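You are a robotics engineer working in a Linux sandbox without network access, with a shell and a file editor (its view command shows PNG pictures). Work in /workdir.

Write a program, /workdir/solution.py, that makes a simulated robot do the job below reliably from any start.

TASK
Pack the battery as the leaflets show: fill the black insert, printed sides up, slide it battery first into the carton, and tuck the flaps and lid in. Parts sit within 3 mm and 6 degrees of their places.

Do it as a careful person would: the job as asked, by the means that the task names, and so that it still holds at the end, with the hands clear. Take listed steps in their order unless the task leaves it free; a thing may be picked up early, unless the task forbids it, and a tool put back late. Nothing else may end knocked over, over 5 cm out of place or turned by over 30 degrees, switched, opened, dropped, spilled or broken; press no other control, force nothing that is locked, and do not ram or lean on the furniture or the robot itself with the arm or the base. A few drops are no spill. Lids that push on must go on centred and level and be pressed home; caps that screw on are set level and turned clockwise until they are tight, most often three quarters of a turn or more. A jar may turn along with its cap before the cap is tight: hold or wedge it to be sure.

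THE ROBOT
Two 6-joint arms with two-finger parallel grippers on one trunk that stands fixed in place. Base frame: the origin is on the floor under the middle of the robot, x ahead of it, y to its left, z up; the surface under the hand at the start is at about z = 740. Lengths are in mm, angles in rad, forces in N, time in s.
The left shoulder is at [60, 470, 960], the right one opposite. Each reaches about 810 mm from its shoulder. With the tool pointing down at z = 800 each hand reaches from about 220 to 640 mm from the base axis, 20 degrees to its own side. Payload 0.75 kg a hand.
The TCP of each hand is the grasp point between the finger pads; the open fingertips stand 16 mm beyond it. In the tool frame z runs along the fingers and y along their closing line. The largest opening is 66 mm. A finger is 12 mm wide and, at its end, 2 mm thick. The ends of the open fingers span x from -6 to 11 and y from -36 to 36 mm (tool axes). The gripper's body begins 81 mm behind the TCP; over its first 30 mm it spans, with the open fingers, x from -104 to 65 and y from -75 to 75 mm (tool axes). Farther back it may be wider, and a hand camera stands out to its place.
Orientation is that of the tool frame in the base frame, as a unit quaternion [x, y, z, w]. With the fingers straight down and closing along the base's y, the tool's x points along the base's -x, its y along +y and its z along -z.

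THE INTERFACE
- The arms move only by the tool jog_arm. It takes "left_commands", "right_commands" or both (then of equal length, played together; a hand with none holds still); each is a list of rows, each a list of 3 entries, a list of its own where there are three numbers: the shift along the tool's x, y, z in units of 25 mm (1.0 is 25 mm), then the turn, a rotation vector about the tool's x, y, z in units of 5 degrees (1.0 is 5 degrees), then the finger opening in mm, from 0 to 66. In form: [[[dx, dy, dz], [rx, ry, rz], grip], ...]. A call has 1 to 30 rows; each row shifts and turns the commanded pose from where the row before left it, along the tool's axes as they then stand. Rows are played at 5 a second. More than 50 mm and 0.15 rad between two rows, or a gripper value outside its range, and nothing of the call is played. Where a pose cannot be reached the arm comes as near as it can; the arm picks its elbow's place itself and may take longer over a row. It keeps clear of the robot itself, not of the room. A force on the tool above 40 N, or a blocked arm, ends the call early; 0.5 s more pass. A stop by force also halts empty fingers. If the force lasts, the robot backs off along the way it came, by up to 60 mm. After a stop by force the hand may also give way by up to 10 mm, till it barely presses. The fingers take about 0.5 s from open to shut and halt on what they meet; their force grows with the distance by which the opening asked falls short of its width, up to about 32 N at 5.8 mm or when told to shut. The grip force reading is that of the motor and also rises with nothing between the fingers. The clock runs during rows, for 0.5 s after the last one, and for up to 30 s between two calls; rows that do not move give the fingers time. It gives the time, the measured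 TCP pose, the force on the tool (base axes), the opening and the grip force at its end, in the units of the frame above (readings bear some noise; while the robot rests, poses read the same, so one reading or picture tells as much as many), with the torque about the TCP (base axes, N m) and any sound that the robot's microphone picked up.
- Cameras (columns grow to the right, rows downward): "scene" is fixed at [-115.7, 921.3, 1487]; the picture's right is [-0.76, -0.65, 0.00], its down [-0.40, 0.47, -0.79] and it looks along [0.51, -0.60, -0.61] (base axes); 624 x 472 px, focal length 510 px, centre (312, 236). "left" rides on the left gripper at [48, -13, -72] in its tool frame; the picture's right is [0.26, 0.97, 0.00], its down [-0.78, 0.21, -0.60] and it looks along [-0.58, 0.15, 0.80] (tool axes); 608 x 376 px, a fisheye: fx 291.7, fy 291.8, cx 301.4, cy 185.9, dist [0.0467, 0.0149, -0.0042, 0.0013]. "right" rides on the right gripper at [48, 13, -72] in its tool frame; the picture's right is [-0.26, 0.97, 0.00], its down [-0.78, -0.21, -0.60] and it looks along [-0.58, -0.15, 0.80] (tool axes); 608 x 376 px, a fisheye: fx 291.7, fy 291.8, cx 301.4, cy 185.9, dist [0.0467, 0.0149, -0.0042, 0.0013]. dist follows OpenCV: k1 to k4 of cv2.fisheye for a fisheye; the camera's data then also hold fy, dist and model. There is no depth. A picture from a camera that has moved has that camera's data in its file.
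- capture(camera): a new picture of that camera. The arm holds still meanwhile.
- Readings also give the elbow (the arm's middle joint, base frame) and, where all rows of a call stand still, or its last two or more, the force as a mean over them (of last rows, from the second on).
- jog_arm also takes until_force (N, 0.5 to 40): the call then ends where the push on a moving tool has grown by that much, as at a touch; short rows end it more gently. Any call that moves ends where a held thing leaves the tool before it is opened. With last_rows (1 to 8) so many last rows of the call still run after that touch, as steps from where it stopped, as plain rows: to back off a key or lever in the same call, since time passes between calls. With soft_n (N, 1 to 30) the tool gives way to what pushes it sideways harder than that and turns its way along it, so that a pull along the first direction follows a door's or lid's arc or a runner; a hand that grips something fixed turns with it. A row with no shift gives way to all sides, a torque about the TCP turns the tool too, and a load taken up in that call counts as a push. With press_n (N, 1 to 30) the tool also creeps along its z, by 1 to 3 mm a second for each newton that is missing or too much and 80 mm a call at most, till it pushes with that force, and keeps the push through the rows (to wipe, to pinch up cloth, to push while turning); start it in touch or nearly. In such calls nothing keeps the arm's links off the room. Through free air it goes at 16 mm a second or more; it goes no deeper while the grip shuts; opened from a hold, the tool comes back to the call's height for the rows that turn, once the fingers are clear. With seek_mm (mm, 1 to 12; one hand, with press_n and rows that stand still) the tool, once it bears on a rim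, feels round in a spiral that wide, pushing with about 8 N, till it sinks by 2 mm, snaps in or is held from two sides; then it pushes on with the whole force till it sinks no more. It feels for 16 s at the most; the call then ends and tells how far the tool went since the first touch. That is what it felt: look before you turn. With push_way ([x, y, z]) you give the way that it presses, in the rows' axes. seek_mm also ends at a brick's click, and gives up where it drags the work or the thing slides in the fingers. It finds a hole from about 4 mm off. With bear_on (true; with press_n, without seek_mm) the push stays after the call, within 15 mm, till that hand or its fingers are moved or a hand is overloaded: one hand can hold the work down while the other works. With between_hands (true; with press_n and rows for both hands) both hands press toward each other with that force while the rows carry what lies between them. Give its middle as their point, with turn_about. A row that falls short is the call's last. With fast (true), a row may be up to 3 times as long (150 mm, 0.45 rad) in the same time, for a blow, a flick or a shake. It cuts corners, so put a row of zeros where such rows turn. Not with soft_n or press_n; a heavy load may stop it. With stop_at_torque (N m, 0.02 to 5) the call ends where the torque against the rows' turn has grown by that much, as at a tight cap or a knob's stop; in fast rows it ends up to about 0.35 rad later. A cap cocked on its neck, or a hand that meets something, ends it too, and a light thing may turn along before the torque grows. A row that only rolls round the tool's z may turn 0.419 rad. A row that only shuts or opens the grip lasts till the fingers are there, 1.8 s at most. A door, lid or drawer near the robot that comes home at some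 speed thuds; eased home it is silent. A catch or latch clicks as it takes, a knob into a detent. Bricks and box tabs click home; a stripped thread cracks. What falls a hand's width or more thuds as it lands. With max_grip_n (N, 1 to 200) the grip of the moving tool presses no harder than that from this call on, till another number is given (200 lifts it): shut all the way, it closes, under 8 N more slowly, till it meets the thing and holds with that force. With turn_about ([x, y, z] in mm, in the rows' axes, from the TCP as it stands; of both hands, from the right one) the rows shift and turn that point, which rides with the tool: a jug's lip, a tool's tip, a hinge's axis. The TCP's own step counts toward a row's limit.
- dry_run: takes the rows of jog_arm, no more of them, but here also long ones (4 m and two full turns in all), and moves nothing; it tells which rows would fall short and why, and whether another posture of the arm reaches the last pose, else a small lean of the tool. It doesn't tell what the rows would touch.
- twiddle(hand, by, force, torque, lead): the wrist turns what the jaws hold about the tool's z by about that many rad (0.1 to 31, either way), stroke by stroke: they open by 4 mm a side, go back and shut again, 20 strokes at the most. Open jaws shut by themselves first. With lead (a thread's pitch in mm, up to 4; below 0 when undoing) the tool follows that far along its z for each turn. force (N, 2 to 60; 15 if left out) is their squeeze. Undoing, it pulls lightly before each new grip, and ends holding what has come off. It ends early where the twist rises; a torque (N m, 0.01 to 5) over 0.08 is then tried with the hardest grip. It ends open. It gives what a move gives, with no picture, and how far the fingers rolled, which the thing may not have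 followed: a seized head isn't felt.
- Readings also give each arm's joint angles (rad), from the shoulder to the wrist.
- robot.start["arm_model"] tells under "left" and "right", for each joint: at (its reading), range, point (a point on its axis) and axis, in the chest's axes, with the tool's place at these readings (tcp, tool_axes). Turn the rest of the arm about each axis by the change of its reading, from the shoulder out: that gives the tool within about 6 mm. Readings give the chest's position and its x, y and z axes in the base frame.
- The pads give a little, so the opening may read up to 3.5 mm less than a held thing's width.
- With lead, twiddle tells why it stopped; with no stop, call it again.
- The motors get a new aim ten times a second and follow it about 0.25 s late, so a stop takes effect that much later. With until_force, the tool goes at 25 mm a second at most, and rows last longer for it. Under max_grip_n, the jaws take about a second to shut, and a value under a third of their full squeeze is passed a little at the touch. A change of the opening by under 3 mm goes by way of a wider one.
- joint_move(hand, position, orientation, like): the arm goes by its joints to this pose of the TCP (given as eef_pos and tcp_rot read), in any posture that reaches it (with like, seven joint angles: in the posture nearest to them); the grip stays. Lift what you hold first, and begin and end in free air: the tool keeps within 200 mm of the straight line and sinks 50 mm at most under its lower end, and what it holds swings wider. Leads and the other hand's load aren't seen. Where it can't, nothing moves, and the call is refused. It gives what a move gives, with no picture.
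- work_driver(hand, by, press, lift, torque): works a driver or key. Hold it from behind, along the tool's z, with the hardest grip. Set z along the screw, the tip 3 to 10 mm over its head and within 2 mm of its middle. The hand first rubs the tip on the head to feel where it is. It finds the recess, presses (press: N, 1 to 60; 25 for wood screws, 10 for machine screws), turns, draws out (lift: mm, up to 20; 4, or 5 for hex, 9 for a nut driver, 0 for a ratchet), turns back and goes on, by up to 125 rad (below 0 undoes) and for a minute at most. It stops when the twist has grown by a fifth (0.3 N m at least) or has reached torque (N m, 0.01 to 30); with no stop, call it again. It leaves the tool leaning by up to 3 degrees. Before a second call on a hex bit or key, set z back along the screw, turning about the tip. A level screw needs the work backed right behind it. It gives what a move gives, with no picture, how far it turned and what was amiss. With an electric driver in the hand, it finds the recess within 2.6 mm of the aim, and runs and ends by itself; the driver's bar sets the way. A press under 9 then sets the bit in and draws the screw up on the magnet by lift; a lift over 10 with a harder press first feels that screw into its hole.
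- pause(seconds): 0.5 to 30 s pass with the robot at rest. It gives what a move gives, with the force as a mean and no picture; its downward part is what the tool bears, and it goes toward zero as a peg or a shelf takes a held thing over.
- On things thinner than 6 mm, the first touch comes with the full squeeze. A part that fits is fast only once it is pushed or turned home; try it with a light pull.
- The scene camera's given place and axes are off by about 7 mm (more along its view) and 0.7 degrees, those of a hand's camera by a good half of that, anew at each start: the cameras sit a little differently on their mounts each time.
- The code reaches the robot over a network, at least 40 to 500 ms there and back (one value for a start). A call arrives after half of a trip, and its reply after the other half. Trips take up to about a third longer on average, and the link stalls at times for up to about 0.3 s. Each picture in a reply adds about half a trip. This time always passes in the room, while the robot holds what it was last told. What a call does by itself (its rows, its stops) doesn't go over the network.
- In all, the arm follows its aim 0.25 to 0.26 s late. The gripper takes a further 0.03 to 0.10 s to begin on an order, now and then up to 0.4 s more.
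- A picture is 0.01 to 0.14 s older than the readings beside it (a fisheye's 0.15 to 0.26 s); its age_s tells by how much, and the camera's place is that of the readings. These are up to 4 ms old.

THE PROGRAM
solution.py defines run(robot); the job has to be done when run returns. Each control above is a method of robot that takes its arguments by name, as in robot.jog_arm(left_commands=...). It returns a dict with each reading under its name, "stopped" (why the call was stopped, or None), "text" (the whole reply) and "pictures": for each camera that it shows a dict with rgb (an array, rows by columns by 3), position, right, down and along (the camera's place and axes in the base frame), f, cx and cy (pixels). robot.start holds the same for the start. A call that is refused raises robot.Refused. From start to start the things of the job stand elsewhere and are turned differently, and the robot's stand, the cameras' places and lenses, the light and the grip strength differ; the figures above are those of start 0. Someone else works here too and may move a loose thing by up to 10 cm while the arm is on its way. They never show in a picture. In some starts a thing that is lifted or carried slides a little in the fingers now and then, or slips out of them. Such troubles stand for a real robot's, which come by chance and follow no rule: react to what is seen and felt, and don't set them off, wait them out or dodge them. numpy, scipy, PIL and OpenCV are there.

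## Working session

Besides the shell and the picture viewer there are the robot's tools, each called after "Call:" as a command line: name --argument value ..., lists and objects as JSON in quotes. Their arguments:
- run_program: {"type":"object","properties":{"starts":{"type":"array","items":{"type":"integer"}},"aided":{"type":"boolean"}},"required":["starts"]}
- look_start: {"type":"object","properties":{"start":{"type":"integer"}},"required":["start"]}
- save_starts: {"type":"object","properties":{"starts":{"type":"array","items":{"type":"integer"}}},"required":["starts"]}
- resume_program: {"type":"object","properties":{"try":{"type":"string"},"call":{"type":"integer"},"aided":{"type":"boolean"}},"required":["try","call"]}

Start 0 reads:
time: 0.0
left_eef_pos: [378.8, 297.8, 1065.9]
left_tcp_rot: [0.001, 1.0, 0.005, -0.009]
left_wrist_force: [-0.1, -0.2, -0.2]
left_wrist_torque: [0.02, 0.04, 0.01]
left_gripper_width: 66.1
left_grasp_force: 0.0
left_joint angles: [0.496, 0.023, 0.0, 1.525, 0.0, 1.614, 0.492]
left_elbow: [118.9, 435.6, 1256.8]
right_eef_pos: [350.1, -23.8, 977.9]
right_tcp_rot: [-0.004, 1.0, -0.01, -0.007]
right_wrist_force: [-0.7, -0.5, -0.2]
right_wrist_torque: [-0.04, -0.01, 0.0]
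right_gripper_width: 66.2
right_grasp_force: 0.0
right_joint angles: [0.993, 0.696, 0.0, 0.787, 0.002, 1.681, 0.984]
right_elbow: [189.8, -266.8, 1153.9]
chest position: [0.0, 0.1, 959.9]
chest axes: [[1.0, 0.0, 0.0], [0.0, 1.0, 0.0], [0.0, 0.0, 1.0]]
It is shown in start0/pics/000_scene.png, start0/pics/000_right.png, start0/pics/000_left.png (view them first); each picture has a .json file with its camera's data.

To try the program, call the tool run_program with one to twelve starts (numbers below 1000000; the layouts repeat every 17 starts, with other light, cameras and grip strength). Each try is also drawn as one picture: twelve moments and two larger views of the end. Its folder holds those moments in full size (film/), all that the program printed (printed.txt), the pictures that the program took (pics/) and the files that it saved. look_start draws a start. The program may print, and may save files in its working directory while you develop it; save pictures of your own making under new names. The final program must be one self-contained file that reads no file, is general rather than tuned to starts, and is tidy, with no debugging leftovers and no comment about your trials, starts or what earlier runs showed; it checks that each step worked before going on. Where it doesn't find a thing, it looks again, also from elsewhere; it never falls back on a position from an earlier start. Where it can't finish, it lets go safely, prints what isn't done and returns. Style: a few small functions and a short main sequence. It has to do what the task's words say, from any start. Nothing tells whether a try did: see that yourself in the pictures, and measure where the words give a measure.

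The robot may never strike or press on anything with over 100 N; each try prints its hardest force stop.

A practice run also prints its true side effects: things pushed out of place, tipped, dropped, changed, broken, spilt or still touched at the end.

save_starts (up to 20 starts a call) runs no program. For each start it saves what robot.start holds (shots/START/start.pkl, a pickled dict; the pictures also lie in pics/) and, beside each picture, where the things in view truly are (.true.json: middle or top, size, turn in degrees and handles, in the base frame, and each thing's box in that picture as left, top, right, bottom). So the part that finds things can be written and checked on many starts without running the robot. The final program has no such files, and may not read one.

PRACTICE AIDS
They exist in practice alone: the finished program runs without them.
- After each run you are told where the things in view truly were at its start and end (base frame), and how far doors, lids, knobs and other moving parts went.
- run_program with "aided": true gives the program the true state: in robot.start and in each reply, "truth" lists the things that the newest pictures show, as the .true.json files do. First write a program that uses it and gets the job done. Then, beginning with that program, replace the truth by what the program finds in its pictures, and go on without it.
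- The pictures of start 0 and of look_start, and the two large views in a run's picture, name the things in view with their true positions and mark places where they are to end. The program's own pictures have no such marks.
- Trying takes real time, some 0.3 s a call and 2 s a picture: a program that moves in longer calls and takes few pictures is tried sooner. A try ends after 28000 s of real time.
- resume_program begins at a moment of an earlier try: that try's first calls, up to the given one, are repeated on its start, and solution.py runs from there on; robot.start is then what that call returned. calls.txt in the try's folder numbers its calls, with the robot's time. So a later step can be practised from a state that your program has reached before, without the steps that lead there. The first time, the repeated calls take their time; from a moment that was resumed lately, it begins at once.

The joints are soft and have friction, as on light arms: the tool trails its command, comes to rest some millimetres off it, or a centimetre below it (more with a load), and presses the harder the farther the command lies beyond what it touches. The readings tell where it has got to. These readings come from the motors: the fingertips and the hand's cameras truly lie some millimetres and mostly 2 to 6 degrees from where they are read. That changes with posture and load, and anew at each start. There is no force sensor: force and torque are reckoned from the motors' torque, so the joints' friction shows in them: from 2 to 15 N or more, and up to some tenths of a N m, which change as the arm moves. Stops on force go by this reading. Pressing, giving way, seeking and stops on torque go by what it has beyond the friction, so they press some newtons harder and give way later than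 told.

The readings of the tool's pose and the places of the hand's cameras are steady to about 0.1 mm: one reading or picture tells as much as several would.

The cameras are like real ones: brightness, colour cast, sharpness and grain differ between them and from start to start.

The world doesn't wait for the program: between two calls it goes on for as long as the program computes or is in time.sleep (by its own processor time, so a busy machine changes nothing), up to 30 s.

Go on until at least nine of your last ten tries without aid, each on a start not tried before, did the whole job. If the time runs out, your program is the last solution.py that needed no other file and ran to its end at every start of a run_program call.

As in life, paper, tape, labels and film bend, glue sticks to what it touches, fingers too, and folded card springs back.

```bash
cd /workdir; ls -laR . | head -50; cat start0/pics/*.json; nproc; free -g; python3 -V; pip list 2>/dev/null
```

```text
.:
total 16
drwxr-xr-x  4 agent agent 4096 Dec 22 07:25 .
drwxr-xr-x 22 root  root  4096 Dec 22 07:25 ..
drwxr-xr-x  2 agent agent 4096 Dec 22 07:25 pics
drwxr-xr-x  3 agent agent 4096 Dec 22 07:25 start0

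./pics:
total 8
drwxr-xr-x 2 agent agent 4096 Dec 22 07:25 .
drwxr-xr-x 4 agent agent 4096 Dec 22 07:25 ..

./start0:
total 12
drwxr-xr-x 3 agent agent 4096 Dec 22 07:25 .
drwxr-xr-x 4 agent agent 4096 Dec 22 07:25 ..
drwxr-xr-x 2 agent agent 4096 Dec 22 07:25 pics

./start0/pics:
total 1020
drwxr-xr-x 2 agent agent   4096 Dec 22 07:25 .
drwxr-xr-x 3 agent agent   4096 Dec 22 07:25 ..
-rw-r--r-- 1 agent agent    272 Jan  1  1970 000_left.json
-rw-r--r-- 1 agent agent 328739 Jan  1  1970 000_left.png
-rw-r--r-- 1 agent agent    273 Jan  1  1970 000_right.json
-rw-r--r-- 1 agent agent 286131 Jan  1  1970 000_right.png
-rw-r--r-- 1 agent agent    194 Jan  1  1970 000_scene.json
-rw-r--r-- 1 agent agent 401668 Jan  1  1970 000_scene.png
{"position": [331.1, 284.0, 1138.1], "right": [-0.2551, 0.9668, 0.0143], "down": [0.7858, 0.1986, 0.5858], "along": [0.5635, 0.1606, -0.8104], "f": 291.7, "cx": 301.4, "cy": 185.9, "fy": 291.8, "dist": [0.0467, 0.0149, -0.0042, 0.0013], "model": "fisheye", "age_s": 0.223}{"position": [301.8, -10.6, 1050.2], "right": [0.2463, 0.9689, -0.0217], "down": [0.7854, -0.1865, 0.5902], "along": [0.5679, -0.1624, -0.807], "f": 291.7, "cx": 301.4, "cy": 185.9, "fy": 291.8, "dist": [0.0467, 0.0149, -0.0042, 0.0013], "model": "fisheye", "age_s": 0.177}{"position": [-115.7, 921.3, 1487.0], "right": [-0.7608, -0.649, 0.0], "down": [-0.3991, 0.4678, -0.7886], "along": [0.5118, -0.6, -0.6149], "f": 509.7, "cx": 312.0, "cy": 236.0, "age_s": 0.052}2
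               total        used        free      shared  buff/cache   available
Mem:               3           0           3           0           0           3
Swap:              0           0           0
Python 3.13.15
```

View /workdir/start0/pics/000_scene.png

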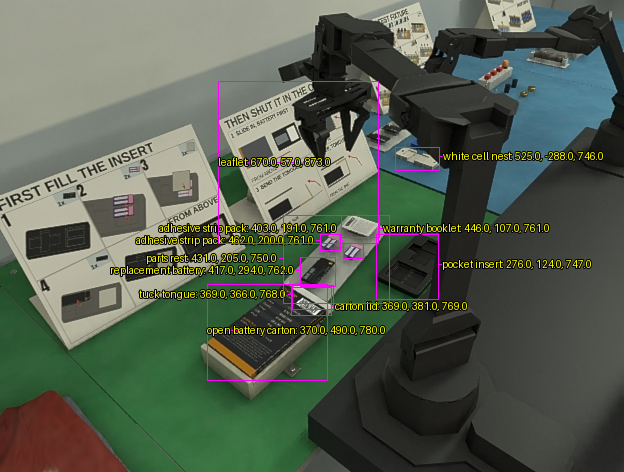

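View /workdir/start0/pics/000_right.png

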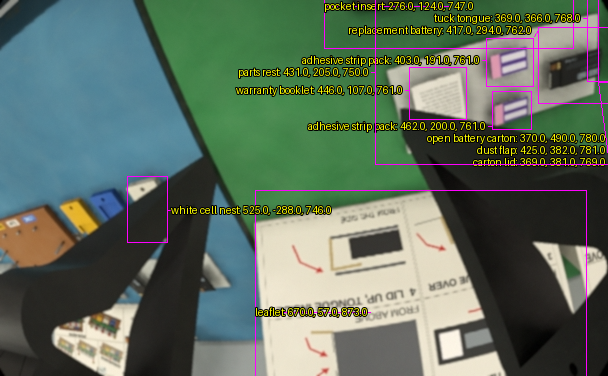

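View /workdir/start0/pics/000_left.png

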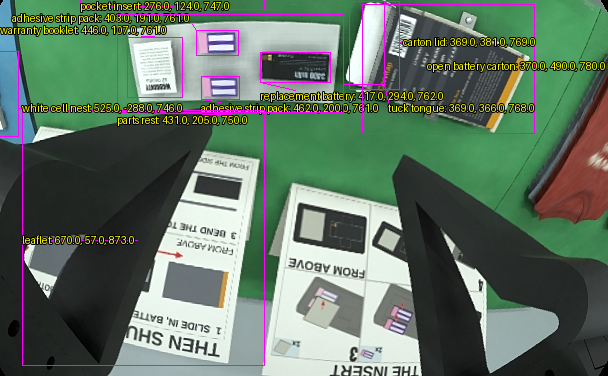

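Call:
save_starts --starts '[0,1,2,3,4,5,6,7,8,9,10,11,12,13,14,15,16]'

```text
shots/0: start.pkl, pics/000_scene.true.json, pics/000_right.true.json, pics/000_left.true.json
shots/1: start.pkl, pics/000_scene.true.json, pics/000_right.true.json, pics/000_left.true.json
shots/2: start.pkl, pics/000_scene.true.json, pics/000_right.true.json, pics/000_left.true.json
shots/3: start.pkl, pics/000_scene.true.json, pics/000_right.true.json, pics/000_left.true.json
shots/4: start.pkl, pics/000_scene.true.json, pics/000_right.true.json, pics/000_left.true.json
shots/5: start.pkl, pics/000_scene.true.json, pics/000_right.true.json, pics/000_left.true.json
shots/6: start.pkl, pics/000_scene.true.json, pics/000_right.true.json, pics/000_left.true.json
shots/7: start.pkl, pics/000_scene.true.json, pics/000_right.true.json, pics/000_left.true.json
shots/8: start.pkl, pics/000_scene.true.json, pics/000_right.true.json, pics/000_left.true.json
shots/9: start.pkl, pics/000_scene.true.json, pics/000_right.true.json, pics/000_left.true.json
shots/10: start.pkl, pics/000_scene.true.json, pics/000_right.true.json, pics/000_left.true.json
shots/11: start.pkl, pics/000_scene.true.json, pics/000_right.true.json, pics/000_left.true.json
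shots/12: start.pkl, pics/000_scene.true.json, pics/000_right.true.json, pics/000_left.true.json
shots/13: start.pkl, pics/000_scene.true.json, pics/000_right.true.json, pics/000_left.true.json
shots/14: start.pkl, pics/000_scene.true.json, pics/000_right.true.json, pics/000_left.true.json
shots/15: start.pkl, pics/000_scene.true.json, pics/000_right.true.json, pics/000_left.true.json
shots/16: start.pkl, pics/000_scene.true.json, pics/000_right.true.json, pics/000_left.true.json
```

```bash
cd /workdir; ls -R shots/0; cat shots/0/pics/*.true.json; python3 -c "
import pickle
s=pickle.load(open('shots/0/start.pkl','rb'))
for k,v in s.items():
    if k=='pictures':
        for c,p in v.items(): print(c,{a:(b if a!='rgb' else b.shape) for a,b in p.items()})
    else: print(k,repr(v))
"; python3 -c "
import numpy, scipy, cv2, PIL; print(numpy.__version__, scipy.__version__, cv2.__version__, PIL.__version__)
try:
  import matplotlib; print('mpl')
except Exception as e: print(e)
"
```

```text
shots/0:
pics
start.pkl

shots/0/pics:
000_left.json
000_left.png
000_left.true.json
000_right.json
000_right.png
000_right.true.json
000_scene.json
000_scene.png
000_scene.true.json
{"time_s": 0.0, "things": [{"name": "pocket insert", "centre": [276.0, 124.0, 747.0], "size": [187.0, 100.0, 14.0], "yaw": 93.0, "tilt": 0, "foot_top_z": [740.0, 754.0], "box": [80, -123, 264, 9]}, {"name": "replacement battery", "centre": [417.0, 294.0, 762.0], "size": [86.0, 37.0, 5.0], "yaw": -81.0, "tilt": 0, "foot_top_z": [760.0, 765.0], "box": [260, 52, 330, 82]}, {"name": "warranty booklet", "centre": [446.0, 107.0, 761.0], "size": [56.0, 72.0, 3.0], "yaw": -81.0, "tilt": 0, "foot_top_z": [760.0, 763.0], "box": [127, 37, 182, 97]}, {"name": "adhesive strip pack", "centre": [403.0, 191.0, 761.0], "size":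 [48.0, 26.0, 2.0], "yaw": -81.0, "tilt": 0, "foot_top_z": [760.0, 762.0], "box": [196, 30, 238, 55]}, {"name": "adhesive strip pack", "centre": [462.0, 200.0, 761.0], "size": [48.0, 26.0, 2.0], "yaw": -81.0, "tilt": 0, "foot_top_z": [760.0, 762.0], "box": [201, 76, 239, 99]}, {"name": "open battery carton", "centre": [370.0, 490.0, 780.0], "size": [109.0, 198.0, 20.0], "yaw": 180.0, "tilt": 0, "foot_top_z": [770.0, 790.0], "box": [362, 4, 534, 133]}, {"name": "dust flap", "centre": [425.0, 382.0, 781.0], "handles": [[427.0, 376.0, 781.0]], "moves": "turns", "axis": [0.0, 0.0, 1.0], "pivot": [423.0, 390.0, 781.0], "now": 105.0, "shut_open": [0.0, 150.0]}, {"name": "tuck tongue", "centre": [369.0, 366.0, 768.0], "handles": [[369.0, 361.0, 768.0]], "moves": "turns", "axis": [1.0, -0.01, 0.0], "pivot": [369.0, 373.0, 768.0], "now": 80.0, "shut_open": [-20.0, 90.0], "box": [343, 1, 384, 84]}, {"name": "carton lid", "centre": [369.0, 381.0, 769.0], "handles": [[369.0, 373.0, 768.0]], "moves": "turns", "axis": [1.0, -0.01, 0.0], "pivot": [369.0, 389.0, 771.0], "now": 100.0, "shut_open": [0.0, 175.0], "box": [349, 1, 399, 89]}, {"name": "parts rest", "centre": [431.0, 205.0, 750.0], "size": [290.0, 110.0, 20.0], "yaw": -81.0, "tilt": 0, "foot_top_z": [740.0, 760.0], "box": [117, 14, 343, 112]}, {"name": "leaflet", "centre": [670.0, 57.0, 873.0], "size": [420.0, 193.0, 265.0], "yaw": -90.0, "tilt": 0, "foot_top_z": [740.0, 1005.0], "box": [22, 110, 264, 365]}, {"name": "white cell nest", "centre": [525.0, -288.0, 746.0], "size": [54.0, 126.0, 12.0], "yaw": -90.0, "tilt": 0, "foot_top_z": [740.0, 752.0], "box": [-39, 51, 18, 136]}]}{"time_s": 0.0, "things": [{"name": "pocket insert", "centre": [276.0, 124.0, 747.0], "size": [187.0, 100.0, 14.0], "yaw": 93.0, "tilt": 0, "foot_top_z":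 [740.0, 754.0], "box": [324, -152, 573, 48]}, {"name": "replacement battery", "centre": [417.0, 294.0, 762.0], "size": [86.0, 37.0, 5.0], "yaw": -81.0, "tilt": 0, "foot_top_z": [760.0, 765.0], "box": [538, 27, 612, 103]}, {"name": "warranty booklet", "centre": [446.0, 107.0, 761.0], "size": [56.0, 72.0, 3.0], "yaw": -81.0, "tilt": 0, "foot_top_z": [760.0, 763.0], "box": [409, 67, 466, 119]}, {"name": "adhesive strip pack", "centre": [403.0, 191.0, 761.0], "size": [48.0, 26.0, 2.0], "yaw": -81.0, "tilt": 0, "foot_top_z": [760.0, 762.0], "box": [486, 38, 533, 86]}, {"name": "adhesive strip pack", "centre": [462.0, 200.0, 761.0], "size": [48.0, 26.0, 2.0], "yaw": -81.0, "tilt": 0, "foot_top_z": [760.0, 762.0], "box": [492, 91, 531, 129]}, {"name": "open battery carton", "centre": [370.0, 490.0, 780.0], "size": [109.0, 198.0, 20.0], "yaw": 180.0, "tilt": 0, "foot_top_z": [770.0, 790.0], "box": [616, 20, 649, 81]}, {"name": "dust flap", "centre": [425.0, 382.0, 781.0], "handles": [[427.0, 376.0, 781.0]], "moves": "turns", "axis": [0.0, 0.0, 1.0], "pivot": [423.0, 390.0, 781.0], "now": 105.0, "shut_open": [0.0, 150.0], "box": [623, 69, 639, 82]}, {"name": "tuck tongue", "centre": [369.0, 366.0, 768.0], "handles": [[369.0, 361.0, 768.0]], "moves": "turns", "axis": [1.0, -0.01, 0.0], "pivot": [369.0, 373.0, 768.0], "now": 80.0, "shut_open": [-20.0, 90.0], "box": [587, -29, 649, 81]}, {"name": "carton lid", "centre": [369.0, 381.0, 769.0], "handles": [[369.0, 373.0, 768.0]], "moves": "turns", "axis": [1.0, -0.01, 0.0], "pivot": [369.0, 389.0, 771.0], "now": 100.0, "shut_open": [0.0, 175.0], "box": [598, -11, 649, 82]}, {"name": "parts rest", "centre": [431.0, 205.0, 750.0], "size": [290.0, 110.0, 20.0], "yaw": -81.0, "tilt": 0, "foot_top_z": [740.0, 760.0], "box": [375, -42, 621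, 164]}, {"name": "leaflet", "centre": [670.0, 57.0, 873.0], "size": [420.0, 193.0, 265.0], "yaw": -90.0, "tilt": 0, "foot_top_z": [740.0, 1005.0], "box": [255, 190, 586, 435]}, {"name": "white cell nest", "centre": [525.0, -288.0, 746.0], "size": [54.0, 126.0, 12.0], "yaw": -90.0, "tilt": 0, "foot_top_z": [740.0, 752.0], "box": [127, 176, 167, 242]}]}{"time_s": 0.0, "things": [{"name": "pocket insert", "centre": [276.0, 124.0, 747.0], "size": [187.0, 100.0, 14.0], "yaw": 93.0, "tilt": 0, "foot_top_z": [740.0, 754.0], "box": [376, 234, 438, 299]}, {"name": "replacement battery", "centre": [417.0, 294.0, 762.0], "size": [86.0, 37.0, 5.0], "yaw": -81.0, "tilt": 0, "foot_top_z": [760.0, 765.0], "box": [300, 257, 335, 286]}, {"name": "warranty booklet", "centre": [446.0, 107.0, 761.0], "size": [56.0, 72.0, 3.0], "yaw": -81.0, "tilt": 0, "foot_top_z": [760.0, 763.0], "box": [341, 215, 379, 237]}, {"name": "adhesive strip pack", "centre": [403.0, 191.0, 761.0], "size": [48.0, 26.0, 2.0], "yaw": -81.0, "tilt": 0, "foot_top_z": [760.0, 762.0], "box": [343, 243, 363, 258]}, {"name": "adhesive strip pack", "centre": [462.0, 200.0, 761.0], "size": [48.0, 26.0, 2.0], "yaw": -81.0, "tilt": 0, "foot_top_z": [760.0, 762.0], "box": [320, 234, 340, 250]}, {"name": "open battery carton", "centre": [370.0, 490.0, 780.0], "size": [109.0, 198.0, 20.0], "yaw": 180.0, "tilt": 0, "foot_top_z": [770.0, 790.0], "box": [207, 284, 327, 380]}, {"name": "dust flap", "centre": [425.0, 382.0, 781.0], "handles": [[427.0, 376.0, 781.0]], "moves": "turns", "axis": [0.0, 0.0, 1.0], "pivot": [423.0, 390.0, 781.0], "now": 105.0, "shut_open": [0.0, 150.0]}, {"name": "tuck tongue", "centre": [369.0, 366.0, 768.0], "handles": [[369.0, 361.0, 768.0]], "moves": "turns", "axis": [1.0, -0.01, 0.0], "pivot": [369.0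, 373.0, 768.0], "now": 80.0, "shut_open": [-20.0, 90.0], "box": [292, 285, 333, 309]}, {"name": "carton lid", "centre": [369.0, 381.0, 769.0], "handles": [[369.0, 373.0, 768.0]], "moves": "turns", "axis": [1.0, -0.01, 0.0], "pivot": [369.0, 389.0, 771.0], "now": 100.0, "shut_open": [0.0, 175.0], "box": [291, 287, 331, 315]}, {"name": "parts rest", "centre": [431.0, 205.0, 750.0], "size": [290.0, 110.0, 20.0], "yaw": -81.0, "tilt": 0, "foot_top_z": [740.0, 760.0], "box": [283, 215, 389, 303]}, {"name": "leaflet", "centre": [670.0, 57.0, 873.0], "size": [420.0, 193.0, 265.0], "yaw": -90.0, "tilt": 0, "foot_top_z": [740.0, 1005.0], "box": [218, 81, 378, 243]}, {"name": "white cell nest", "centre": [525.0, -288.0, 746.0], "size": [54.0, 126.0, 12.0], "yaw": -90.0, "tilt": 0, "foot_top_z": [740.0, 752.0], "box": [395, 147, 439, 170]}]}stopped None
text 'time: 0.0\nleft_eef_pos: [378.8, 297.8, 1065.9]\nleft_tcp_rot: [0.001, 1.0, 0.005, -0.009]\nleft_wrist_force: [-0.1, -0.2, -0.2]\nleft_wrist_torque: [0.02, 0.04, 0.01]\nleft_gripper_width: 66.1\nleft_grasp_force: 0.0\nleft_joint angles: [0.496, 0.023, 0.0, 1.525, 0.0, 1.614, 0.492]\nleft_elbow: [118.9, 435.6, 1256.8]\nright_eef_pos: [350.1, -23.8, 977.9]\nright_tcp_rot: [-0.004, 1.0, -0.01, -0.007]\nright_wrist_force: [-0.7, -0.5, -0.2]\nright_wrist_torque: [-0.04, -0.01, 0.0]\nright_gripper_width: 66.2\nright_grasp_force: 0.0\nright_joint angles: [0.993, 0.696, 0.0, 0.787, 0.002, 1.681, 0.984]\nright_elbow: [189.8, -266.8, 1153.9]\nchest position: [0.0, 0.1, 959.9]\nchest axes: [[1.0, 0.0, 0.0], [0.0, 1.0, 0.0], [0.0, 0.0, 1.0]]'
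time 0.0
left_eef_pos [378.8, 297.8, 1065.9]
left_tcp_rot [0.001, 1.0, 0.005, -0.009]
left_wrist_force [-0.1, -0.2, -0.2]
left_wrist_torque [0.02, 0.04, 0.01]
left_gripper_width 66.1
left_grasp_force 0.0
left_joint angles [0.496, 0.023, 0.0, 1.525, 0.0, 1.614, 0.492]
left_elbow [118.9, 435.6, 1256.8]
right_eef_pos [350.1, -23.8, 977.9]
right_tcp_rot [-0.004, 1.0, -0.01, -0.007]
right_wrist_force [-0.7, -0.5, -0.2]
right_wrist_torque [-0.04, -0.01, 0.0]
right_gripper_width 66.2
right_grasp_force 0.0
right_joint angles [0.993, 0.696, 0.0, 0.787, 0.002, 1.681, 0.984]
right_elbow [189.8, -266.8, 1153.9]
chest position [0.0, 0.1, 959.9]
chest axes [[1.0, 0.0, 0.0], [0.0, 1.0, 0.0], [0.0, 0.0, 1.0]]
scene {'position': array([-115.7,  921.3, 1487. ]), 'right': array([-0.7608, -0.649 ,  0.    ]), 'down': array([-0.3991,  0.4678, -0.7886]), 'along': array([ 0.5118, -0.6   , -0.6149]), 'f': 509.7, 'cx': 312.0, 'cy': 236.0, 'age_s': 0.052, 'rgb': (472, 624, 3)}
right {'position': array([ 301.8,  -10.6, 1050.2]), 'right': array([ 0.2463,  0.9689, -0.0217]), 'down': array([ 0.7854, -0.1865,  0.5902]), 'along': array([ 0.5679, -0.1624, -0.807 ]), 'f': 291.7, 'cx': 301.4, 'cy': 185.9, 'fy': 291.8, 'dist': array([ 0.0467,  0.0149, -0.0042,  0.0013]), 'model': 'fisheye', 'age_s': 0.177, 'rgb': (376, 608, 3)}
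left {'position': array([ 331.1,  284. , 1138.1]), 'right': array([-0.2551,  0.9668,  0.0143]), 'down': array([0.7858, 0.1986, 0.5858]), 'along': array([ 0.5635,  0.1606, -0.8104]), 'f': 291.7, 'cx': 301.4, 'cy': 185.9, 'fy': 291.8, 'dist': array([ 0.0467,  0.0149, -0.0042,  0.0013]), 'model': 'fisheye', 'age_s': 0.223, 'rgb': (376, 608, 3)}
arm_model {'left': {'at': [0.49567, 0.02269, 0.0, 1.52489, -0.00035, 1.61495, 0.49288], 'range': [[-3.05433, 3.05433], [-1.81514, 1.22173], [0.0, 0.0], [0.03491, 3.10669], [-3.05433, 3.05433], [-1.8326, 2.19911], [-3.05433, 3.05433]], 'point': [[60.0, 470.0, -48.0], [60.0, 470.0, 0.0], [60.0, 470.0, 0.0], [118.3, 438.5, 298.6], [294.2, 343.4, 303.2], [382.2, 295.8, 305.6], [380.3, 296.9, 200.9]], 'axis': [[0.0, 0.0, -1.0], [0.4756, 0.8797, 0.0], [0.0, 0.0, 0.0], [0.4756, 0.8797, 0.0], [-0.8794, 0.4754, -0.0233], [0.4755, 0.8797, 0.0004], [0.0182, -0.0102, 0.9998]], 'slides': [False, False, False, False, False, False, False], 'tcp': [378.6, 297.9, 105.9], 'tool_axes': [[-0.9998, 0.0018, 0.0174], [0.002, 0.9999, 0.0102], [-0.0174, 0.0102, -0.9998]]}, 'right': {'at': [0.99379, 0.69674, 0.0, 0.78784, 0.00192, 1.6811, 0.98454], 'range': [[-3.05433, 3.05433], [-1.81514, 1.22173], [0.0, 0.0], [0.03491, 3.10669], [-3.05433, 3.05433], [-1.8326, 2.19911], [-3.05433, 3.05433]], 'point': [[60.0, -470.0, -48.1], [60.0, -470.0, 0.0], [60.0, -470.0, 0.0], [190.0, -270.4, 191.9], [298.7, -103.4, 209.1], [353.0, -19.9, 217.7], [351.5, -21.9, 113.0]], 'axis': [[0.0, 0.0, 1.0], [-0.8381, 0.5456, 0.0], [0.0, 0.0, 0.0], [-0.8381, 0.5456, 0.0], [0.5436, 0.8349, 0.0861], [-0.8381, 0.5454, 0.0019], [-0.0148, -0.0191, -0.9997]], 'slides': [False, False, False, False, False, False, False], 'tcp': [350.2, -23.7, 18.0], 'tool_axes': [[-0.9999, -0.0085, 0.0141],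 [-0.0087, 0.9998, -0.019], [-0.014, -0.0191, -0.9997]]}}
2.3.5 1.16.1 4.12.0 12.3.0
No module named 'matplotlib'
```

```bash
cd /workdir; mkdir -p v; cat > summ.py <<'E'
import json,glob,pickle
for s in range(17):
    th={}
    for c in ['scene','left','right']:
        for t in json.load(open(f'shots/{s}/pics/000_{c}.true.json'))['things']:
            th[(t['name'],tuple(t['centre']))]=t
    st=pickle.load(open(f'shots/{s}/start.pkl','rb'))
    print('start',s, st['left_eef_pos'], st['right_eef_pos'], st['pictures']['scene']['position'], st['arm_model']['left']['point'][1],st['chest position'])
    for k,t in sorted(th.items()):
        print('   ',t['name'],t['centre'],t.get('size'),t.get('yaw'),t.get('now'),t.get('pivot',''))
E
python3 summ.py
python3 -c "
from PIL import Image
for c in ['scene','left','right']:
    im=Image.open(f'shots/0/pics/000_{c}.png'); im.resize((im.width*3,im.height*3),Image.LANCZOS).save(f'v/{c}.png')
"
```

```text
start 0 [378.8, 297.8, 1065.9] [350.1, -23.8, 977.9] [-115.7  921.3 1487. ] [60.0, 470.0, 0.0] [0.0, 0.1, 959.9]
    adhesive strip pack [403.0, 191.0, 761.0] [48.0, 26.0, 2.0] -81.0 None 
    adhesive strip pack [462.0, 200.0, 761.0] [48.0, 26.0, 2.0] -81.0 None 
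    carton lid [369.0, 381.0, 769.0] None None 100.0 [369.0, 389.0, 771.0]
    dust flap [425.0, 382.0, 781.0] None None 105.0 [423.0, 390.0, 781.0]
    leaflet [670.0, 57.0, 873.0] [420.0, 193.0, 265.0] -90.0 None 
    open battery carton [370.0, 490.0, 780.0] [109.0, 198.0, 20.0] 180.0 None 
    parts rest [431.0, 205.0, 750.0] [290.0, 110.0, 20.0] -81.0 None 
    pocket insert [276.0, 124.0, 747.0] [187.0, 100.0, 14.0] 93.0 None 
    replacement battery [417.0, 294.0, 762.0] [86.0, 37.0, 5.0] -81.0 None 
    tuck tongue [369.0, 366.0, 768.0] None None 80.0 [369.0, 373.0, 768.0]
    warranty booklet [446.0, 107.0, 761.0] [56.0, 72.0, 3.0] -81.0 None 
    white cell nest [525.0, -288.0, 746.0] [54.0, 126.0, 12.0] -90.0 None 
start 1 [326.9, 134.5, 1043.0] [377.0, -177.6, 984.4] [ 103.6 -462.4 1577.7] [60.0, 470.0, 0.0] [-0.1, -0.1, 959.9]
    adhesive strip pack [453.0, -43.0, 761.0] [48.0, 26.0, 2.0] -88.0 None 
    blue cell nest [525.0, -523.0, 746.0] [54.0, 126.0, 12.0] -90.0 None 
    carton lid [370.0, 231.0, 769.0] None None 100.0 [370.0, 239.0, 771.0]
    dust flap [426.0, 232.0, 781.0] None None 105.0 [424.0, 241.0, 781.0]
    leaflet [675.0, -81.0, 873.0] [420.0, 193.0, 265.0] -88.0 None 
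    open battery carton [370.0, 340.0, 780.0] [109.0, 198.0, 20.0] 180.0 None 
    parts rest [483.0, -32.0, 750.0] [290.0, 110.0, 20.0] -88.0 None 
    pocket insert [335.0, 31.0, 747.0] [187.0, 100.0, 14.0] -99.0 None 
    replacement battery [479.0, 58.0, 762.0] [86.0, 37.0, 5.0] -88.0 None 
    tuck tongue [370.0, 216.0, 768.0] None None 80.0 [370.0, 223.0, 768.0]
    warranty booklet [487.0, -132.0, 761.0] [56.0, 72.0, 3.0] -88.0 None 
    white cell nest [525.0, -438.0, 746.0] [54.0, 126.0, 12.0] -90.0 None 
start 2 [339.1, 100.7, 1044.6] [422.3, -234.0, 1002.8] [-111.4 1023.  1786.3] [60.0, 470.0, 0.0] [0.0, 0.0, 959.8]
    adhesive strip pack [454.0, -22.0, 761.0] [48.0, 26.0, 2.0] -93.0 None 
    adhesive strip pack [514.0, -25.0, 761.0] [48.0, 26.0, 2.0] -93.0 None 
    blue cell nest [525.0, -423.0, 746.0] [54.0, 126.0, 12.0] -90.0 None 
    carton lid [370.0, 331.0, 769.0] None None 100.0 [370.0, 339.0, 771.0]
    cell rest [675.0, -425.0, 750.0] [230.0, 100.0, 20.0] -90.0 None 
    dust flap [426.0, 332.0, 781.0] None None 105.0 [424.0, 341.0, 781.0]
    open battery carton [370.0, 440.0, 780.0] [109.0, 198.0, 20.0] 180.0 None 
    parts rest [485.0, -13.0, 750.0] [290.0, 110.0, 20.0] -93.0 None 
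    pocket insert [345.0, -54.0, 747.0] [187.0, 100.0, 14.0] 83.0 None 
    replacement battery [489.0, 77.0, 762.0] [86.0, 37.0, 5.0] -93.0 None 
    short sample battery [675.0, -425.0, 762.0] [58.0, 38.0, 5.0] 0.0 None 
    slim sample battery [675.0, -347.0, 762.0] [70.0, 34.0, 5.0] 0.0 None 
    tuck tongue [370.0, 316.0, 768.0] None None 80.0 [370.0, 323.0, 768.0]
    warranty booklet [480.0, -113.0, 761.0] [56.0, 72.0, 3.0] -93.0 None 
    white cell nest [525.0, -338.0, 746.0] [54.0, 126.0, 12.0] -90.0 None 
    yellow cell nest [525.0, -508.0, 746.0] [54.0, 126.0, 12.0] -90.0 None 
start 3 [327.8, 131.5, 992.9] [383.5, -163.5, 982.8] [  33.7  875.9 1420.1] [60.0, 470.0, 0.0] [0.0, -0.0, 959.9]
    adhesive strip pack [383.0, -57.0, 761.0] [48.0, 26.0, 2.0] -79.0 None 
    adhesive strip pack [441.0, -45.0, 761.0] [48.0, 26.0, 2.0] -79.0 None 
    blue cell nest [475.0, -523.0, 746.0] [54.0, 126.0, 12.0] -90.0 None 
    carton lid [320.0, 231.0, 769.0] None None 100.0 [320.0, 239.0, 771.0]
    dust flap [264.0, 232.0, 781.0] None None 105.0 [266.0, 241.0, 781.0]
    dust flap [376.0, 232.0, 781.0] None None 105.0 [374.0, 241.0, 781.0]
    leaflet [655.0, 375.0, 873.0] [420.0, 193.0, 265.0] -82.0 None 
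    leaflet [672.0, -73.0, 873.0] [420.0, 193.0, 265.0] -90.0 None 
    open battery carton [320.0, 340.0, 780.0] [109.0, 198.0, 20.0] 180.0 None 
    parts rest [410.0, -41.0, 750.0] [290.0, 110.0, 20.0] -79.0 None 
    pocket insert [255.0, 60.0, 747.0] [187.0, 100.0, 14.0] -95.0 None 
    replacement battery [392.0, 47.0, 762.0] [86.0, 37.0, 5.0] -79.0 None 
    slim sample battery [625.0, -447.0, 762.0] [70.0, 34.0, 5.0] 0.0 None 
    tuck tongue [320.0, 216.0, 768.0] None None 80.0 [320.0, 223.0, 768.0]
    warranty booklet [430.0, -139.0, 761.0] [56.0, 72.0, 3.0] -79.0 None 
    white cell nest [475.0, -438.0, 746.0] [54.0, 126.0, 12.0] -90.0 None 
start 4 [350.0, 378.8, 1028.4] [349.7, -29.7, 967.7] [-294.3 -376.3 1221.3] [60.0, 470.0, 0.0] [0.2, -0.1, 960.1]
    adhesive strip pack [419.0, 101.0, 761.0] [48.0, 26.0, 2.0] -91.0 None 
    adhesive strip pack [479.0, 100.0, 761.0] [48.0, 26.0, 2.0] -91.0 None 
    blue cell nest [475.0, -373.0, 746.0] [54.0, 126.0, 12.0] -90.0 None 
    carton lid [320.0, 381.0, 769.0] None None 100.0 [320.0, 389.0, 771.0]
    dust flap [264.0, 382.0, 781.0] None None 105.0 [266.0, 391.0, 781.0]
    dust flap [376.0, 382.0, 781.0] None None 105.0 [374.0, 391.0, 781.0]
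    leaflet [673.0, 528.0, 873.0] [420.0, 193.0, 265.0] -101.0 None 
    leaflet [675.0, 69.0, 873.0] [420.0, 193.0, 265.0] -90.0 None 
    open battery carton [320.0, 490.0, 780.0] [109.0, 198.0, 20.0] 180.0 None 
    parts rest [449.0, 110.0, 750.0] [290.0, 110.0, 20.0] -91.0 None 
    pocket insert [242.0, 241.0, 747.0] [187.0, 100.0, 14.0] -99.0 None 
    replacement battery [450.0, 200.0, 762.0] [86.0, 37.0, 5.0] -91.0 None 
    slim sample battery [625.0, -297.0, 762.0] [70.0, 34.0, 5.0] 0.0 None 
    tuck tongue [320.0, 366.0, 768.0] None None 80.0 [320.0, 373.0, 768.0]
    warranty booklet [447.0, 10.0, 761.0] [56.0, 72.0, 3.0] -91.0 None 
    white cell nest [475.0, -288.0, 746.0] [54.0, 126.0, 12.0] -90.0 None 
start 5 [405.6, 392.1, 1026.9] [282.8, -52.9, 947.3] [-109.1 -272.7 1528.2] [60.0, 470.0, 0.0] [0.0, 0.1, 960.1]
    adhesive strip pack [458.0, 148.0, 761.0] [48.0, 26.0, 2.0] -91.0 None 
    adhesive strip pack [518.0, 146.0, 761.0] [48.0, 26.0, 2.0] -91.0 None 
    carton lid [420.0, 331.0, 769.0] None None 100.0 [420.0, 339.0, 771.0]
    dust flap [364.0, 332.0, 781.0] None None 105.0 [366.0, 341.0, 781.0]
    dust flap [476.0, 332.0, 781.0] None None 105.0 [474.0, 341.0, 781.0]
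    leaflet [728.0, 488.0, 873.0] [420.0, 193.0, 265.0] -88.0 None 
    open battery carton [420.0, 440.0, 780.0] [109.0, 198.0, 20.0] 180.0 None 
    parts rest [488.0, 157.0, 750.0] [290.0, 110.0, 20.0] -91.0 None 
    pocket insert [331.0, 127.0, 747.0] [187.0, 100.0, 14.0] -102.0 None 
    replacement battery [490.0, 247.0, 762.0] [86.0, 37.0, 5.0] -91.0 None 
    tuck tongue [420.0, 316.0, 768.0] None None 80.0 [420.0, 323.0, 768.0]
    warranty booklet [486.0, 57.0, 761.0] [56.0, 72.0, 3.0] -91.0 None 
start 6 [363.6, 206.0, 1001.2] [337.1, -102.9, 985.4] [  55.2  957.  1377.2] [60.0, 470.0, 0.0] [-0.1, 0.0, 960.0]
    adhesive strip pack [395.0, -7.0, 761.0] [48.0, 26.0, 2.0] -87.0 None 
    adhesive strip pack [455.0, -4.0, 761.0] [48.0, 26.0, 2.0] -87.0 None 
    carton lid [320.0, 281.0, 769.0] None None 100.0 [320.0, 289.0, 771.0]
    dust flap [264.0, 282.0, 781.0] None None 105.0 [266.0, 291.0, 781.0]
    dust flap [376.0, 282.0, 781.0] None None 105.0 [374.0, 291.0, 781.0]
    leaflet [615.0, -36.0, 873.0] [420.0, 193.0, 265.0] -95.0 None 
    leaflet [633.0, 426.0, 873.0] [420.0, 193.0, 265.0] -89.0 None 
    open battery carton [320.0, 390.0, 780.0] [109.0, 198.0, 20.0] 180.0 None 
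    parts rest [425.0, 4.0, 750.0] [290.0, 110.0, 20.0] -87.0 None 
    pocket insert [270.0, 175.0, 747.0] [187.0, 100.0, 14.0] -78.0 None 
    replacement battery [421.0, 94.0, 762.0] [86.0, 37.0, 5.0] -87.0 None 
    tuck tongue [320.0, 266.0, 768.0] None None 80.0 [320.0, 273.0, 768.0]
    warranty booklet [429.0, -96.0, 761.0] [56.0, 72.0, 3.0] -87.0 None 
    white cell nest [475.0, -388.0, 746.0] [54.0, 126.0, 12.0] -90.0 None 
start 7 [433.8, 361.3, 1033.4] [350.8, -16.8, 982.4] [-255.5 -303.8 1419.8] [60.0, 470.0, 0.0] [0.1, 0.0, 959.9]
    adhesive strip pack [423.0, 53.0, 761.0] [48.0, 26.0, 2.0] -88.0 None 
    adhesive strip pack [483.0, 56.0, 761.0] [48.0, 26.0, 2.0] -88.0 None 
    blue cell nest [475.0, -373.0, 746.0] [54.0, 126.0, 12.0] -90.0 None 
    carton lid [320.0, 381.0, 769.0] None None 100.0 [320.0, 389.0, 771.0]
    dust flap [264.0, 382.0, 781.0] None None 105.0 [266.0, 391.0, 781.0]
    dust flap [376.0, 382.0, 781.0] None None 105.0 [374.0, 391.0, 781.0]
    leaflet [549.0, 523.0, 873.0] [420.0, 193.0, 265.0] -97.0 None 
    leaflet [656.0, 64.0, 873.0] [420.0, 193.0, 265.0] -86.0 None 
    open battery carton [320.0, 490.0, 780.0] [109.0, 198.0, 20.0] 180.0 None 
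    parts rest [452.0, 65.0, 750.0] [290.0, 110.0, 20.0] -88.0 None 
    pocket insert [237.0, 213.0, 747.0] [187.0, 100.0, 14.0] -111.0 None 
    replacement battery [449.0, 155.0, 762.0] [86.0, 37.0, 5.0] -88.0 None 
    slim sample battery [625.0, -297.0, 762.0] [70.0, 34.0, 5.0] 0.0 None 
    tuck tongue [320.0, 366.0, 768.0] None None 80.0 [320.0, 373.0, 768.0]
    warranty booklet [457.0, -35.0, 761.0] [56.0, 72.0, 3.0] -88.0 None 
    white cell nest [475.0, -288.0, 746.0] [54.0, 126.0, 12.0] -90.0 None 
start 8 [426.4, 386.3, 1004.0] [286.8, -25.5, 1018.4] [-128.1 -533.8 1754.4] [60.0, 470.0, 0.0] [0.0, 0.0, 960.0]
    adhesive strip pack [424.0, 61.0, 761.0] [48.0, 26.0, 2.0] -84.0 None 
    adhesive strip pack [484.0, 68.0, 761.0] [48.0, 26.0, 2.0] -84.0 None 
    carton lid [370.0, 381.0, 769.0] None None 100.0 [370.0, 389.0, 771.0]
    dust flap [314.0, 382.0, 781.0] None None 105.0 [316.0, 391.0, 781.0]
    dust flap [426.0, 382.0, 781.0] None None 105.0 [424.0, 391.0, 781.0]
    leaflet [646.0, 530.0, 873.0] [420.0, 193.0, 265.0] -86.0 None 
    open battery carton [370.0, 490.0, 780.0] [109.0, 198.0, 20.0] 180.0 None 
    parts rest [453.0, 75.0, 750.0] [290.0, 110.0, 20.0] -84.0 None 
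    pocket insert [302.0, 167.0, 747.0] [187.0, 100.0, 14.0] -88.0 None 
    replacement battery [444.0, 164.0, 762.0] [86.0, 37.0, 5.0] -84.0 None 
    tuck tongue [370.0, 366.0, 768.0] None None 80.0 [370.0, 373.0, 768.0]
    warranty booklet [463.0, -25.0, 761.0] [56.0, 72.0, 3.0] -84.0 None 
    white cell nest [525.0, -288.0, 746.0] [54.0, 126.0, 12.0] -90.0 None 
start 9 [334.9, 110.9, 978.5] [334.7, -250.3, 1072.2] [ -12.3   99.  1799.9] [60.0, 470.0, 0.0] [-0.0, 0.0, 960.0]
    adhesive strip pack [395.0, -18.0, 761.0] [48.0, 26.0, 2.0] -95.0 None 
    adhesive strip pack [455.0, -23.0, 761.0] [48.0, 26.0, 2.0] -95.0 None 
    blue cell nest [475.0, -523.0, 746.0] [54.0, 126.0, 12.0] -90.0 None 
    carton lid [320.0, 231.0, 769.0] None None 100.0 [320.0, 239.0, 771.0]
    dust flap [264.0, 232.0, 781.0] None None 105.0 [266.0, 241.0, 781.0]
    dust flap [376.0, 232.0, 781.0] None None 105.0 [374.0, 241.0, 781.0]
    leaflet [629.0, 370.0, 873.0] [420.0, 193.0, 265.0] -90.0 None 
    leaflet [650.0, -89.0, 873.0] [420.0, 193.0, 265.0] -89.0 None 
    open battery carton [320.0, 340.0, 780.0] [109.0, 198.0, 20.0] 180.0 None 
    parts rest [426.0, -10.0, 750.0] [290.0, 110.0, 20.0] -95.0 None 
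    pocket insert [248.0, -57.0, 747.0] [187.0, 100.0, 14.0] -103.0 None 
    replacement battery [434.0, 79.0, 762.0] [86.0, 37.0, 5.0] -95.0 None 
    tuck tongue [320.0, 216.0, 768.0] None None 80.0 [320.0, 223.0, 768.0]
    warranty booklet [417.0, -110.0, 761.0] [56.0, 72.0, 3.0] -95.0 None 
    white cell nest [475.0, -438.0, 746.0] [54.0, 126.0, 12.0] -90.0 None 
start 10 [312.2, 315.0, 1050.3] [350.5, -17.4, 982.4] [  96.4  833.3 1618.7] [60.0, 470.0, 0.0] [0.0, 0.1, 960.0]
    adhesive strip pack [487.0, 182.0, 761.0] [48.0, 26.0, 2.0] -105.0 None 
    adhesive strip pack [545.0, 166.0, 761.0] [48.0, 26.0, 2.0] -105.0 None 
    carton lid [420.0, 381.0, 769.0] None None 100.0 [420.0, 389.0, 771.0]
    dust flap [364.0, 382.0, 781.0] None None 105.0 [366.0, 391.0, 781.0]
    dust flap [476.0, 382.0, 781.0] None None 105.0 [474.0, 391.0, 781.0]
    leaflet [745.0, 72.0, 873.0] [420.0, 193.0, 265.0] -93.0 None 
    open battery carton [420.0, 490.0, 780.0] [109.0, 198.0, 20.0] 180.0 None 
    parts rest [519.0, 184.0, 750.0] [290.0, 110.0, 20.0] -105.0 None 
    pocket insert [338.0, 189.0, 747.0] [187.0, 100.0, 14.0] -79.0 None 
    replacement battery [542.0, 271.0, 762.0] [86.0, 37.0, 5.0] -105.0 None 
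    tuck tongue [420.0, 366.0, 768.0] None None 80.0 [420.0, 373.0, 768.0]
    warranty booklet [493.0, 87.0, 761.0] [56.0, 72.0, 3.0] -105.0 None 
    white cell nest [575.0, -288.0, 746.0] [54.0, 126.0, 12.0] -90.0 None 
start 11 [330.6, 124.0, 1016.6] [327.7, -131.3, 1051.1] [  65.9  816.2 1514.5] [60.0, 470.0, 0.0] [0.1, -0.0, 959.9]
    adhesive strip pack [528.0, 88.0, 761.0] [48.0, 26.0, 2.0] -96.0 None 
    adhesive strip pack [587.0, 81.0, 761.0] [48.0, 26.0, 2.0] -96.0 None 
    carton lid [470.0, 281.0, 769.0] None None 100.0 [470.0, 289.0, 771.0]
    dust flap [414.0, 282.0, 781.0] None None 105.0 [416.0, 291.0, 781.0]
    dust flap [526.0, 282.0, 781.0] None None 105.0 [524.0, 291.0, 781.0]
    open battery carton [470.0, 390.0, 780.0] [109.0, 198.0, 20.0] 180.0 None 
    parts rest [559.0, 94.0, 750.0] [290.0, 110.0, 20.0] -96.0 None 
    pocket insert [389.0, -64.0, 747.0] [187.0, 100.0, 14.0] 91.0 None 
    replacement battery [568.0, 184.0, 762.0] [86.0, 37.0, 5.0] -96.0 None 
    tuck tongue [470.0, 266.0, 768.0] None None 80.0 [470.0, 273.0, 768.0]
    warranty booklet [548.0, -5.0, 761.0] [56.0, 72.0, 3.0] -96.0 None 
start 12 [418.3, 321.4, 1001.0] [348.8, -41.6, 970.1] [-147.8 -268.1 1518.9] [60.0, 470.0, 0.0] [-0.1, -0.1, 959.9]
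    adhesive strip pack [488.0, 132.0, 761.0] [48.0, 26.0, 2.0] -92.0 None 
    adhesive strip pack [548.0, 130.0, 761.0] [48.0, 26.0, 2.0] -92.0 None 
    carton lid [370.0, 331.0, 769.0] None None 100.0 [370.0, 339.0, 771.0]
    dust flap [314.0, 332.0, 781.0] None None 105.0 [316.0, 341.0, 781.0]
    dust flap [426.0, 332.0, 781.0] None None 105.0 [424.0, 341.0, 781.0]
    leaflet [689.0, 35.0, 873.0] [420.0, 193.0, 265.0] -90.0 None 
    leaflet [712.0, 483.0, 873.0] [420.0, 193.0, 265.0] -94.0 None 
    open battery carton [370.0, 440.0, 780.0] [109.0, 198.0, 20.0] 180.0 None 
    parts rest [518.0, 141.0, 750.0] [290.0, 110.0, 20.0] -92.0 None 
    pocket insert [301.0, 131.0, 747.0] [187.0, 100.0, 14.0] -65.0 None 
    replacement battery [520.0, 231.0, 762.0] [86.0, 37.0, 5.0] -92.0 None 
    tuck tongue [370.0, 316.0, 768.0] None None 80.0 [370.0, 323.0, 768.0]
    warranty booklet [515.0, 41.0, 761.0] [56.0, 72.0, 3.0] -92.0 None 
    white cell nest [525.0, -338.0, 746.0] [54.0, 126.0, 12.0] -90.0 None 
start 13 [363.3, 205.8, 1014.6] [342.6, -82.3, 1019.0] [-226.1  889.8 1913.7] [60.0, 470.0, 0.0] [0.1, 0.1, 960.1]
    adhesive strip pack [367.0, 34.0, 761.0] [48.0, 26.0, 2.0] -99.0 None 
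    adhesive strip pack [427.0, 25.0, 761.0] [48.0, 26.0, 2.0] -99.0 None 
    carton lid [320.0, 331.0, 769.0] None None 100.0 [320.0, 339.0, 771.0]
    dust flap [264.0, 332.0, 781.0] None None 105.0 [266.0, 341.0, 781.0]
    dust flap [376.0, 332.0, 781.0] None None 105.0 [374.0, 341.0, 781.0]
    leaflet [649.0, 14.0, 873.0] [420.0, 193.0, 265.0] -92.0 None 
    leaflet [653.0, 476.0, 873.0] [420.0, 193.0, 265.0] -88.0 None 
    open battery carton [320.0, 440.0, 780.0] [109.0, 198.0, 20.0] 180.0 None 
    parts rest [399.0, 40.0, 750.0] [290.0, 110.0, 20.0] -99.0 None 
    pocket insert [227.0, 86.0, 747.0] [187.0, 100.0, 14.0] -74.0 None 
    replacement battery [412.0, 129.0, 762.0] [86.0, 37.0, 5.0] -99.0 None 
    tuck tongue [320.0, 316.0, 768.0] None None 80.0 [320.0, 323.0, 768.0]
    warranty booklet [383.0, -59.0, 761.0] [56.0, 72.0, 3.0] -99.0 None 
    white cell nest [475.0, -338.0, 746.0] [54.0, 126.0, 12.0] -90.0 None 
start 14 [442.1, 320.0, 973.1] [385.9, -155.7, 975.8] [-114.5   68.3 2108.7] [60.0, 470.0, 0.0] [0.2, 0.0, 959.9]
    adhesive strip pack [433.0, 107.0, 761.0] [48.0, 26.0, 2.0] -88.0 None 
    adhesive strip pack [493.0, 110.0, 761.0] [48.0, 26.0, 2.0] -88.0 None 
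    blue cell nest [475.0, -423.0, 746.0] [54.0, 126.0, 12.0] -90.0 None 
    carton lid [320.0, 331.0, 769.0] None None 100.0 [320.0, 339.0, 771.0]
    dust flap [376.0, 332.0, 781.0] None None 105.0 [374.0, 341.0, 781.0]
    leaflet [666.0, 482.0, 873.0] [420.0, 193.0, 265.0] -97.0 None 
    leaflet [676.0, 15.0, 873.0] [420.0, 193.0, 265.0] -85.0 None 
    open battery carton [320.0, 440.0, 780.0] [109.0, 198.0, 20.0] 180.0 None 
    parts rest [463.0, 118.0, 750.0] [290.0, 110.0, 20.0] -88.0 None 
    pocket insert [332.0, 37.0, 747.0] [187.0, 100.0, 14.0] 90.0 None 
    replacement battery [459.0, 208.0, 762.0] [86.0, 37.0, 5.0] -88.0 None 
    short sample battery [625.0, -425.0, 762.0] [58.0, 38.0, 5.0] 0.0 None 
    slim sample battery [625.0, -347.0, 762.0] [70.0, 34.0, 5.0] 0.0 None 
    tuck tongue [320.0, 316.0, 768.0] None None 80.0 [320.0, 323.0, 768.0]
    warranty booklet [467.0, 19.0, 761.0] [56.0, 72.0, 3.0] -88.0 None 
    white cell nest [475.0, -338.0, 746.0] [54.0, 126.0, 12.0] -90.0 None 
start 15 [362.6, 207.0, 1045.7] [339.8, -94.1, 982.2] [-128.3  862.6 1436.9] [60.0, 470.0, 0.0] [0.1, -0.1, 960.0]
    adhesive strip pack [509.0, 76.0, 761.0] [48.0, 26.0, 2.0] -85.0 None 
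    adhesive strip pack [569.0, 81.0, 761.0] [48.0, 26.0, 2.0] -85.0 None 
    blue cell nest [575.0, -373.0, 746.0] [54.0, 126.0, 12.0] -90.0 None 
    carton lid [420.0, 381.0, 769.0] None None 100.0 [420.0, 389.0, 771.0]
    dust flap [364.0, 382.0, 781.0] None None 105.0 [366.0, 391.0, 781.0]
    dust flap [476.0, 382.0, 781.0] None None 105.0 [474.0, 391.0, 781.0]
    leaflet [729.0, 72.0, 873.0] [420.0, 193.0, 265.0] -88.0 None 
    open battery carton [420.0, 490.0, 780.0] [109.0, 198.0, 20.0] 180.0 None 
    parts rest [538.0, 88.0, 750.0] [290.0, 110.0, 20.0] -85.0 None 
    pocket insert [353.0, 66.0, 747.0] [187.0, 100.0, 14.0] 75.0 None 
    replacement battery [530.0, 178.0, 762.0] [86.0, 37.0, 5.0] -85.0 None 
    tuck tongue [420.0, 366.0, 768.0] None None 80.0 [420.0, 373.0, 768.0]
    warranty booklet [547.0, -11.0, 761.0] [56.0, 72.0, 3.0] -85.0 None 
    white cell nest [575.0, -288.0, 746.0] [54.0, 126.0, 12.0] -90.0 None 
start 16 [421.6, 389.5, 979.1] [286.0, -33.8, 1072.6] [-231.4  944.9 1377.9] [60.0, 470.0, 0.0] [-0.0, 0.0, 960.1]
    adhesive strip pack [468.0, 181.0, 761.0] [48.0, 26.0, 2.0] -85.0 None 
    adhesive strip pack [528.0, 186.0, 761.0] [48.0, 26.0, 2.0] -85.0 None 
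    carton lid [370.0, 431.0, 769.0] None None 100.0 [370.0, 439.0, 771.0]
    dust flap [314.0, 432.0, 781.0] None None 105.0 [316.0, 441.0, 781.0]
    dust flap [426.0, 432.0, 781.0] None None 105.0 [424.0, 441.0, 781.0]
    leaflet [645.0, 576.0, 873.0] [420.0, 193.0, 265.0] -87.0 None 
    leaflet [699.0, 118.0, 873.0] [420.0, 193.0, 265.0] -85.0 None 
    open battery carton [370.0, 540.0, 780.0] [109.0, 198.0, 20.0] 180.0 None 
    parts rest [497.0, 194.0, 750.0] [290.0, 110.0, 20.0] -85.0 None 
    pocket insert [281.0, 132.0, 747.0] [187.0, 100.0, 14.0] -71.0 None 
    replacement battery [488.0, 283.0, 762.0] [86.0, 37.0, 5.0] -85.0 None 
    tuck tongue [370.0, 416.0, 768.0] None None 80.0 [370.0, 423.0, 768.0]
    warranty booklet [506.0, 94.0, 761.0] [56.0, 72.0, 3.0] -85.0 None 
```

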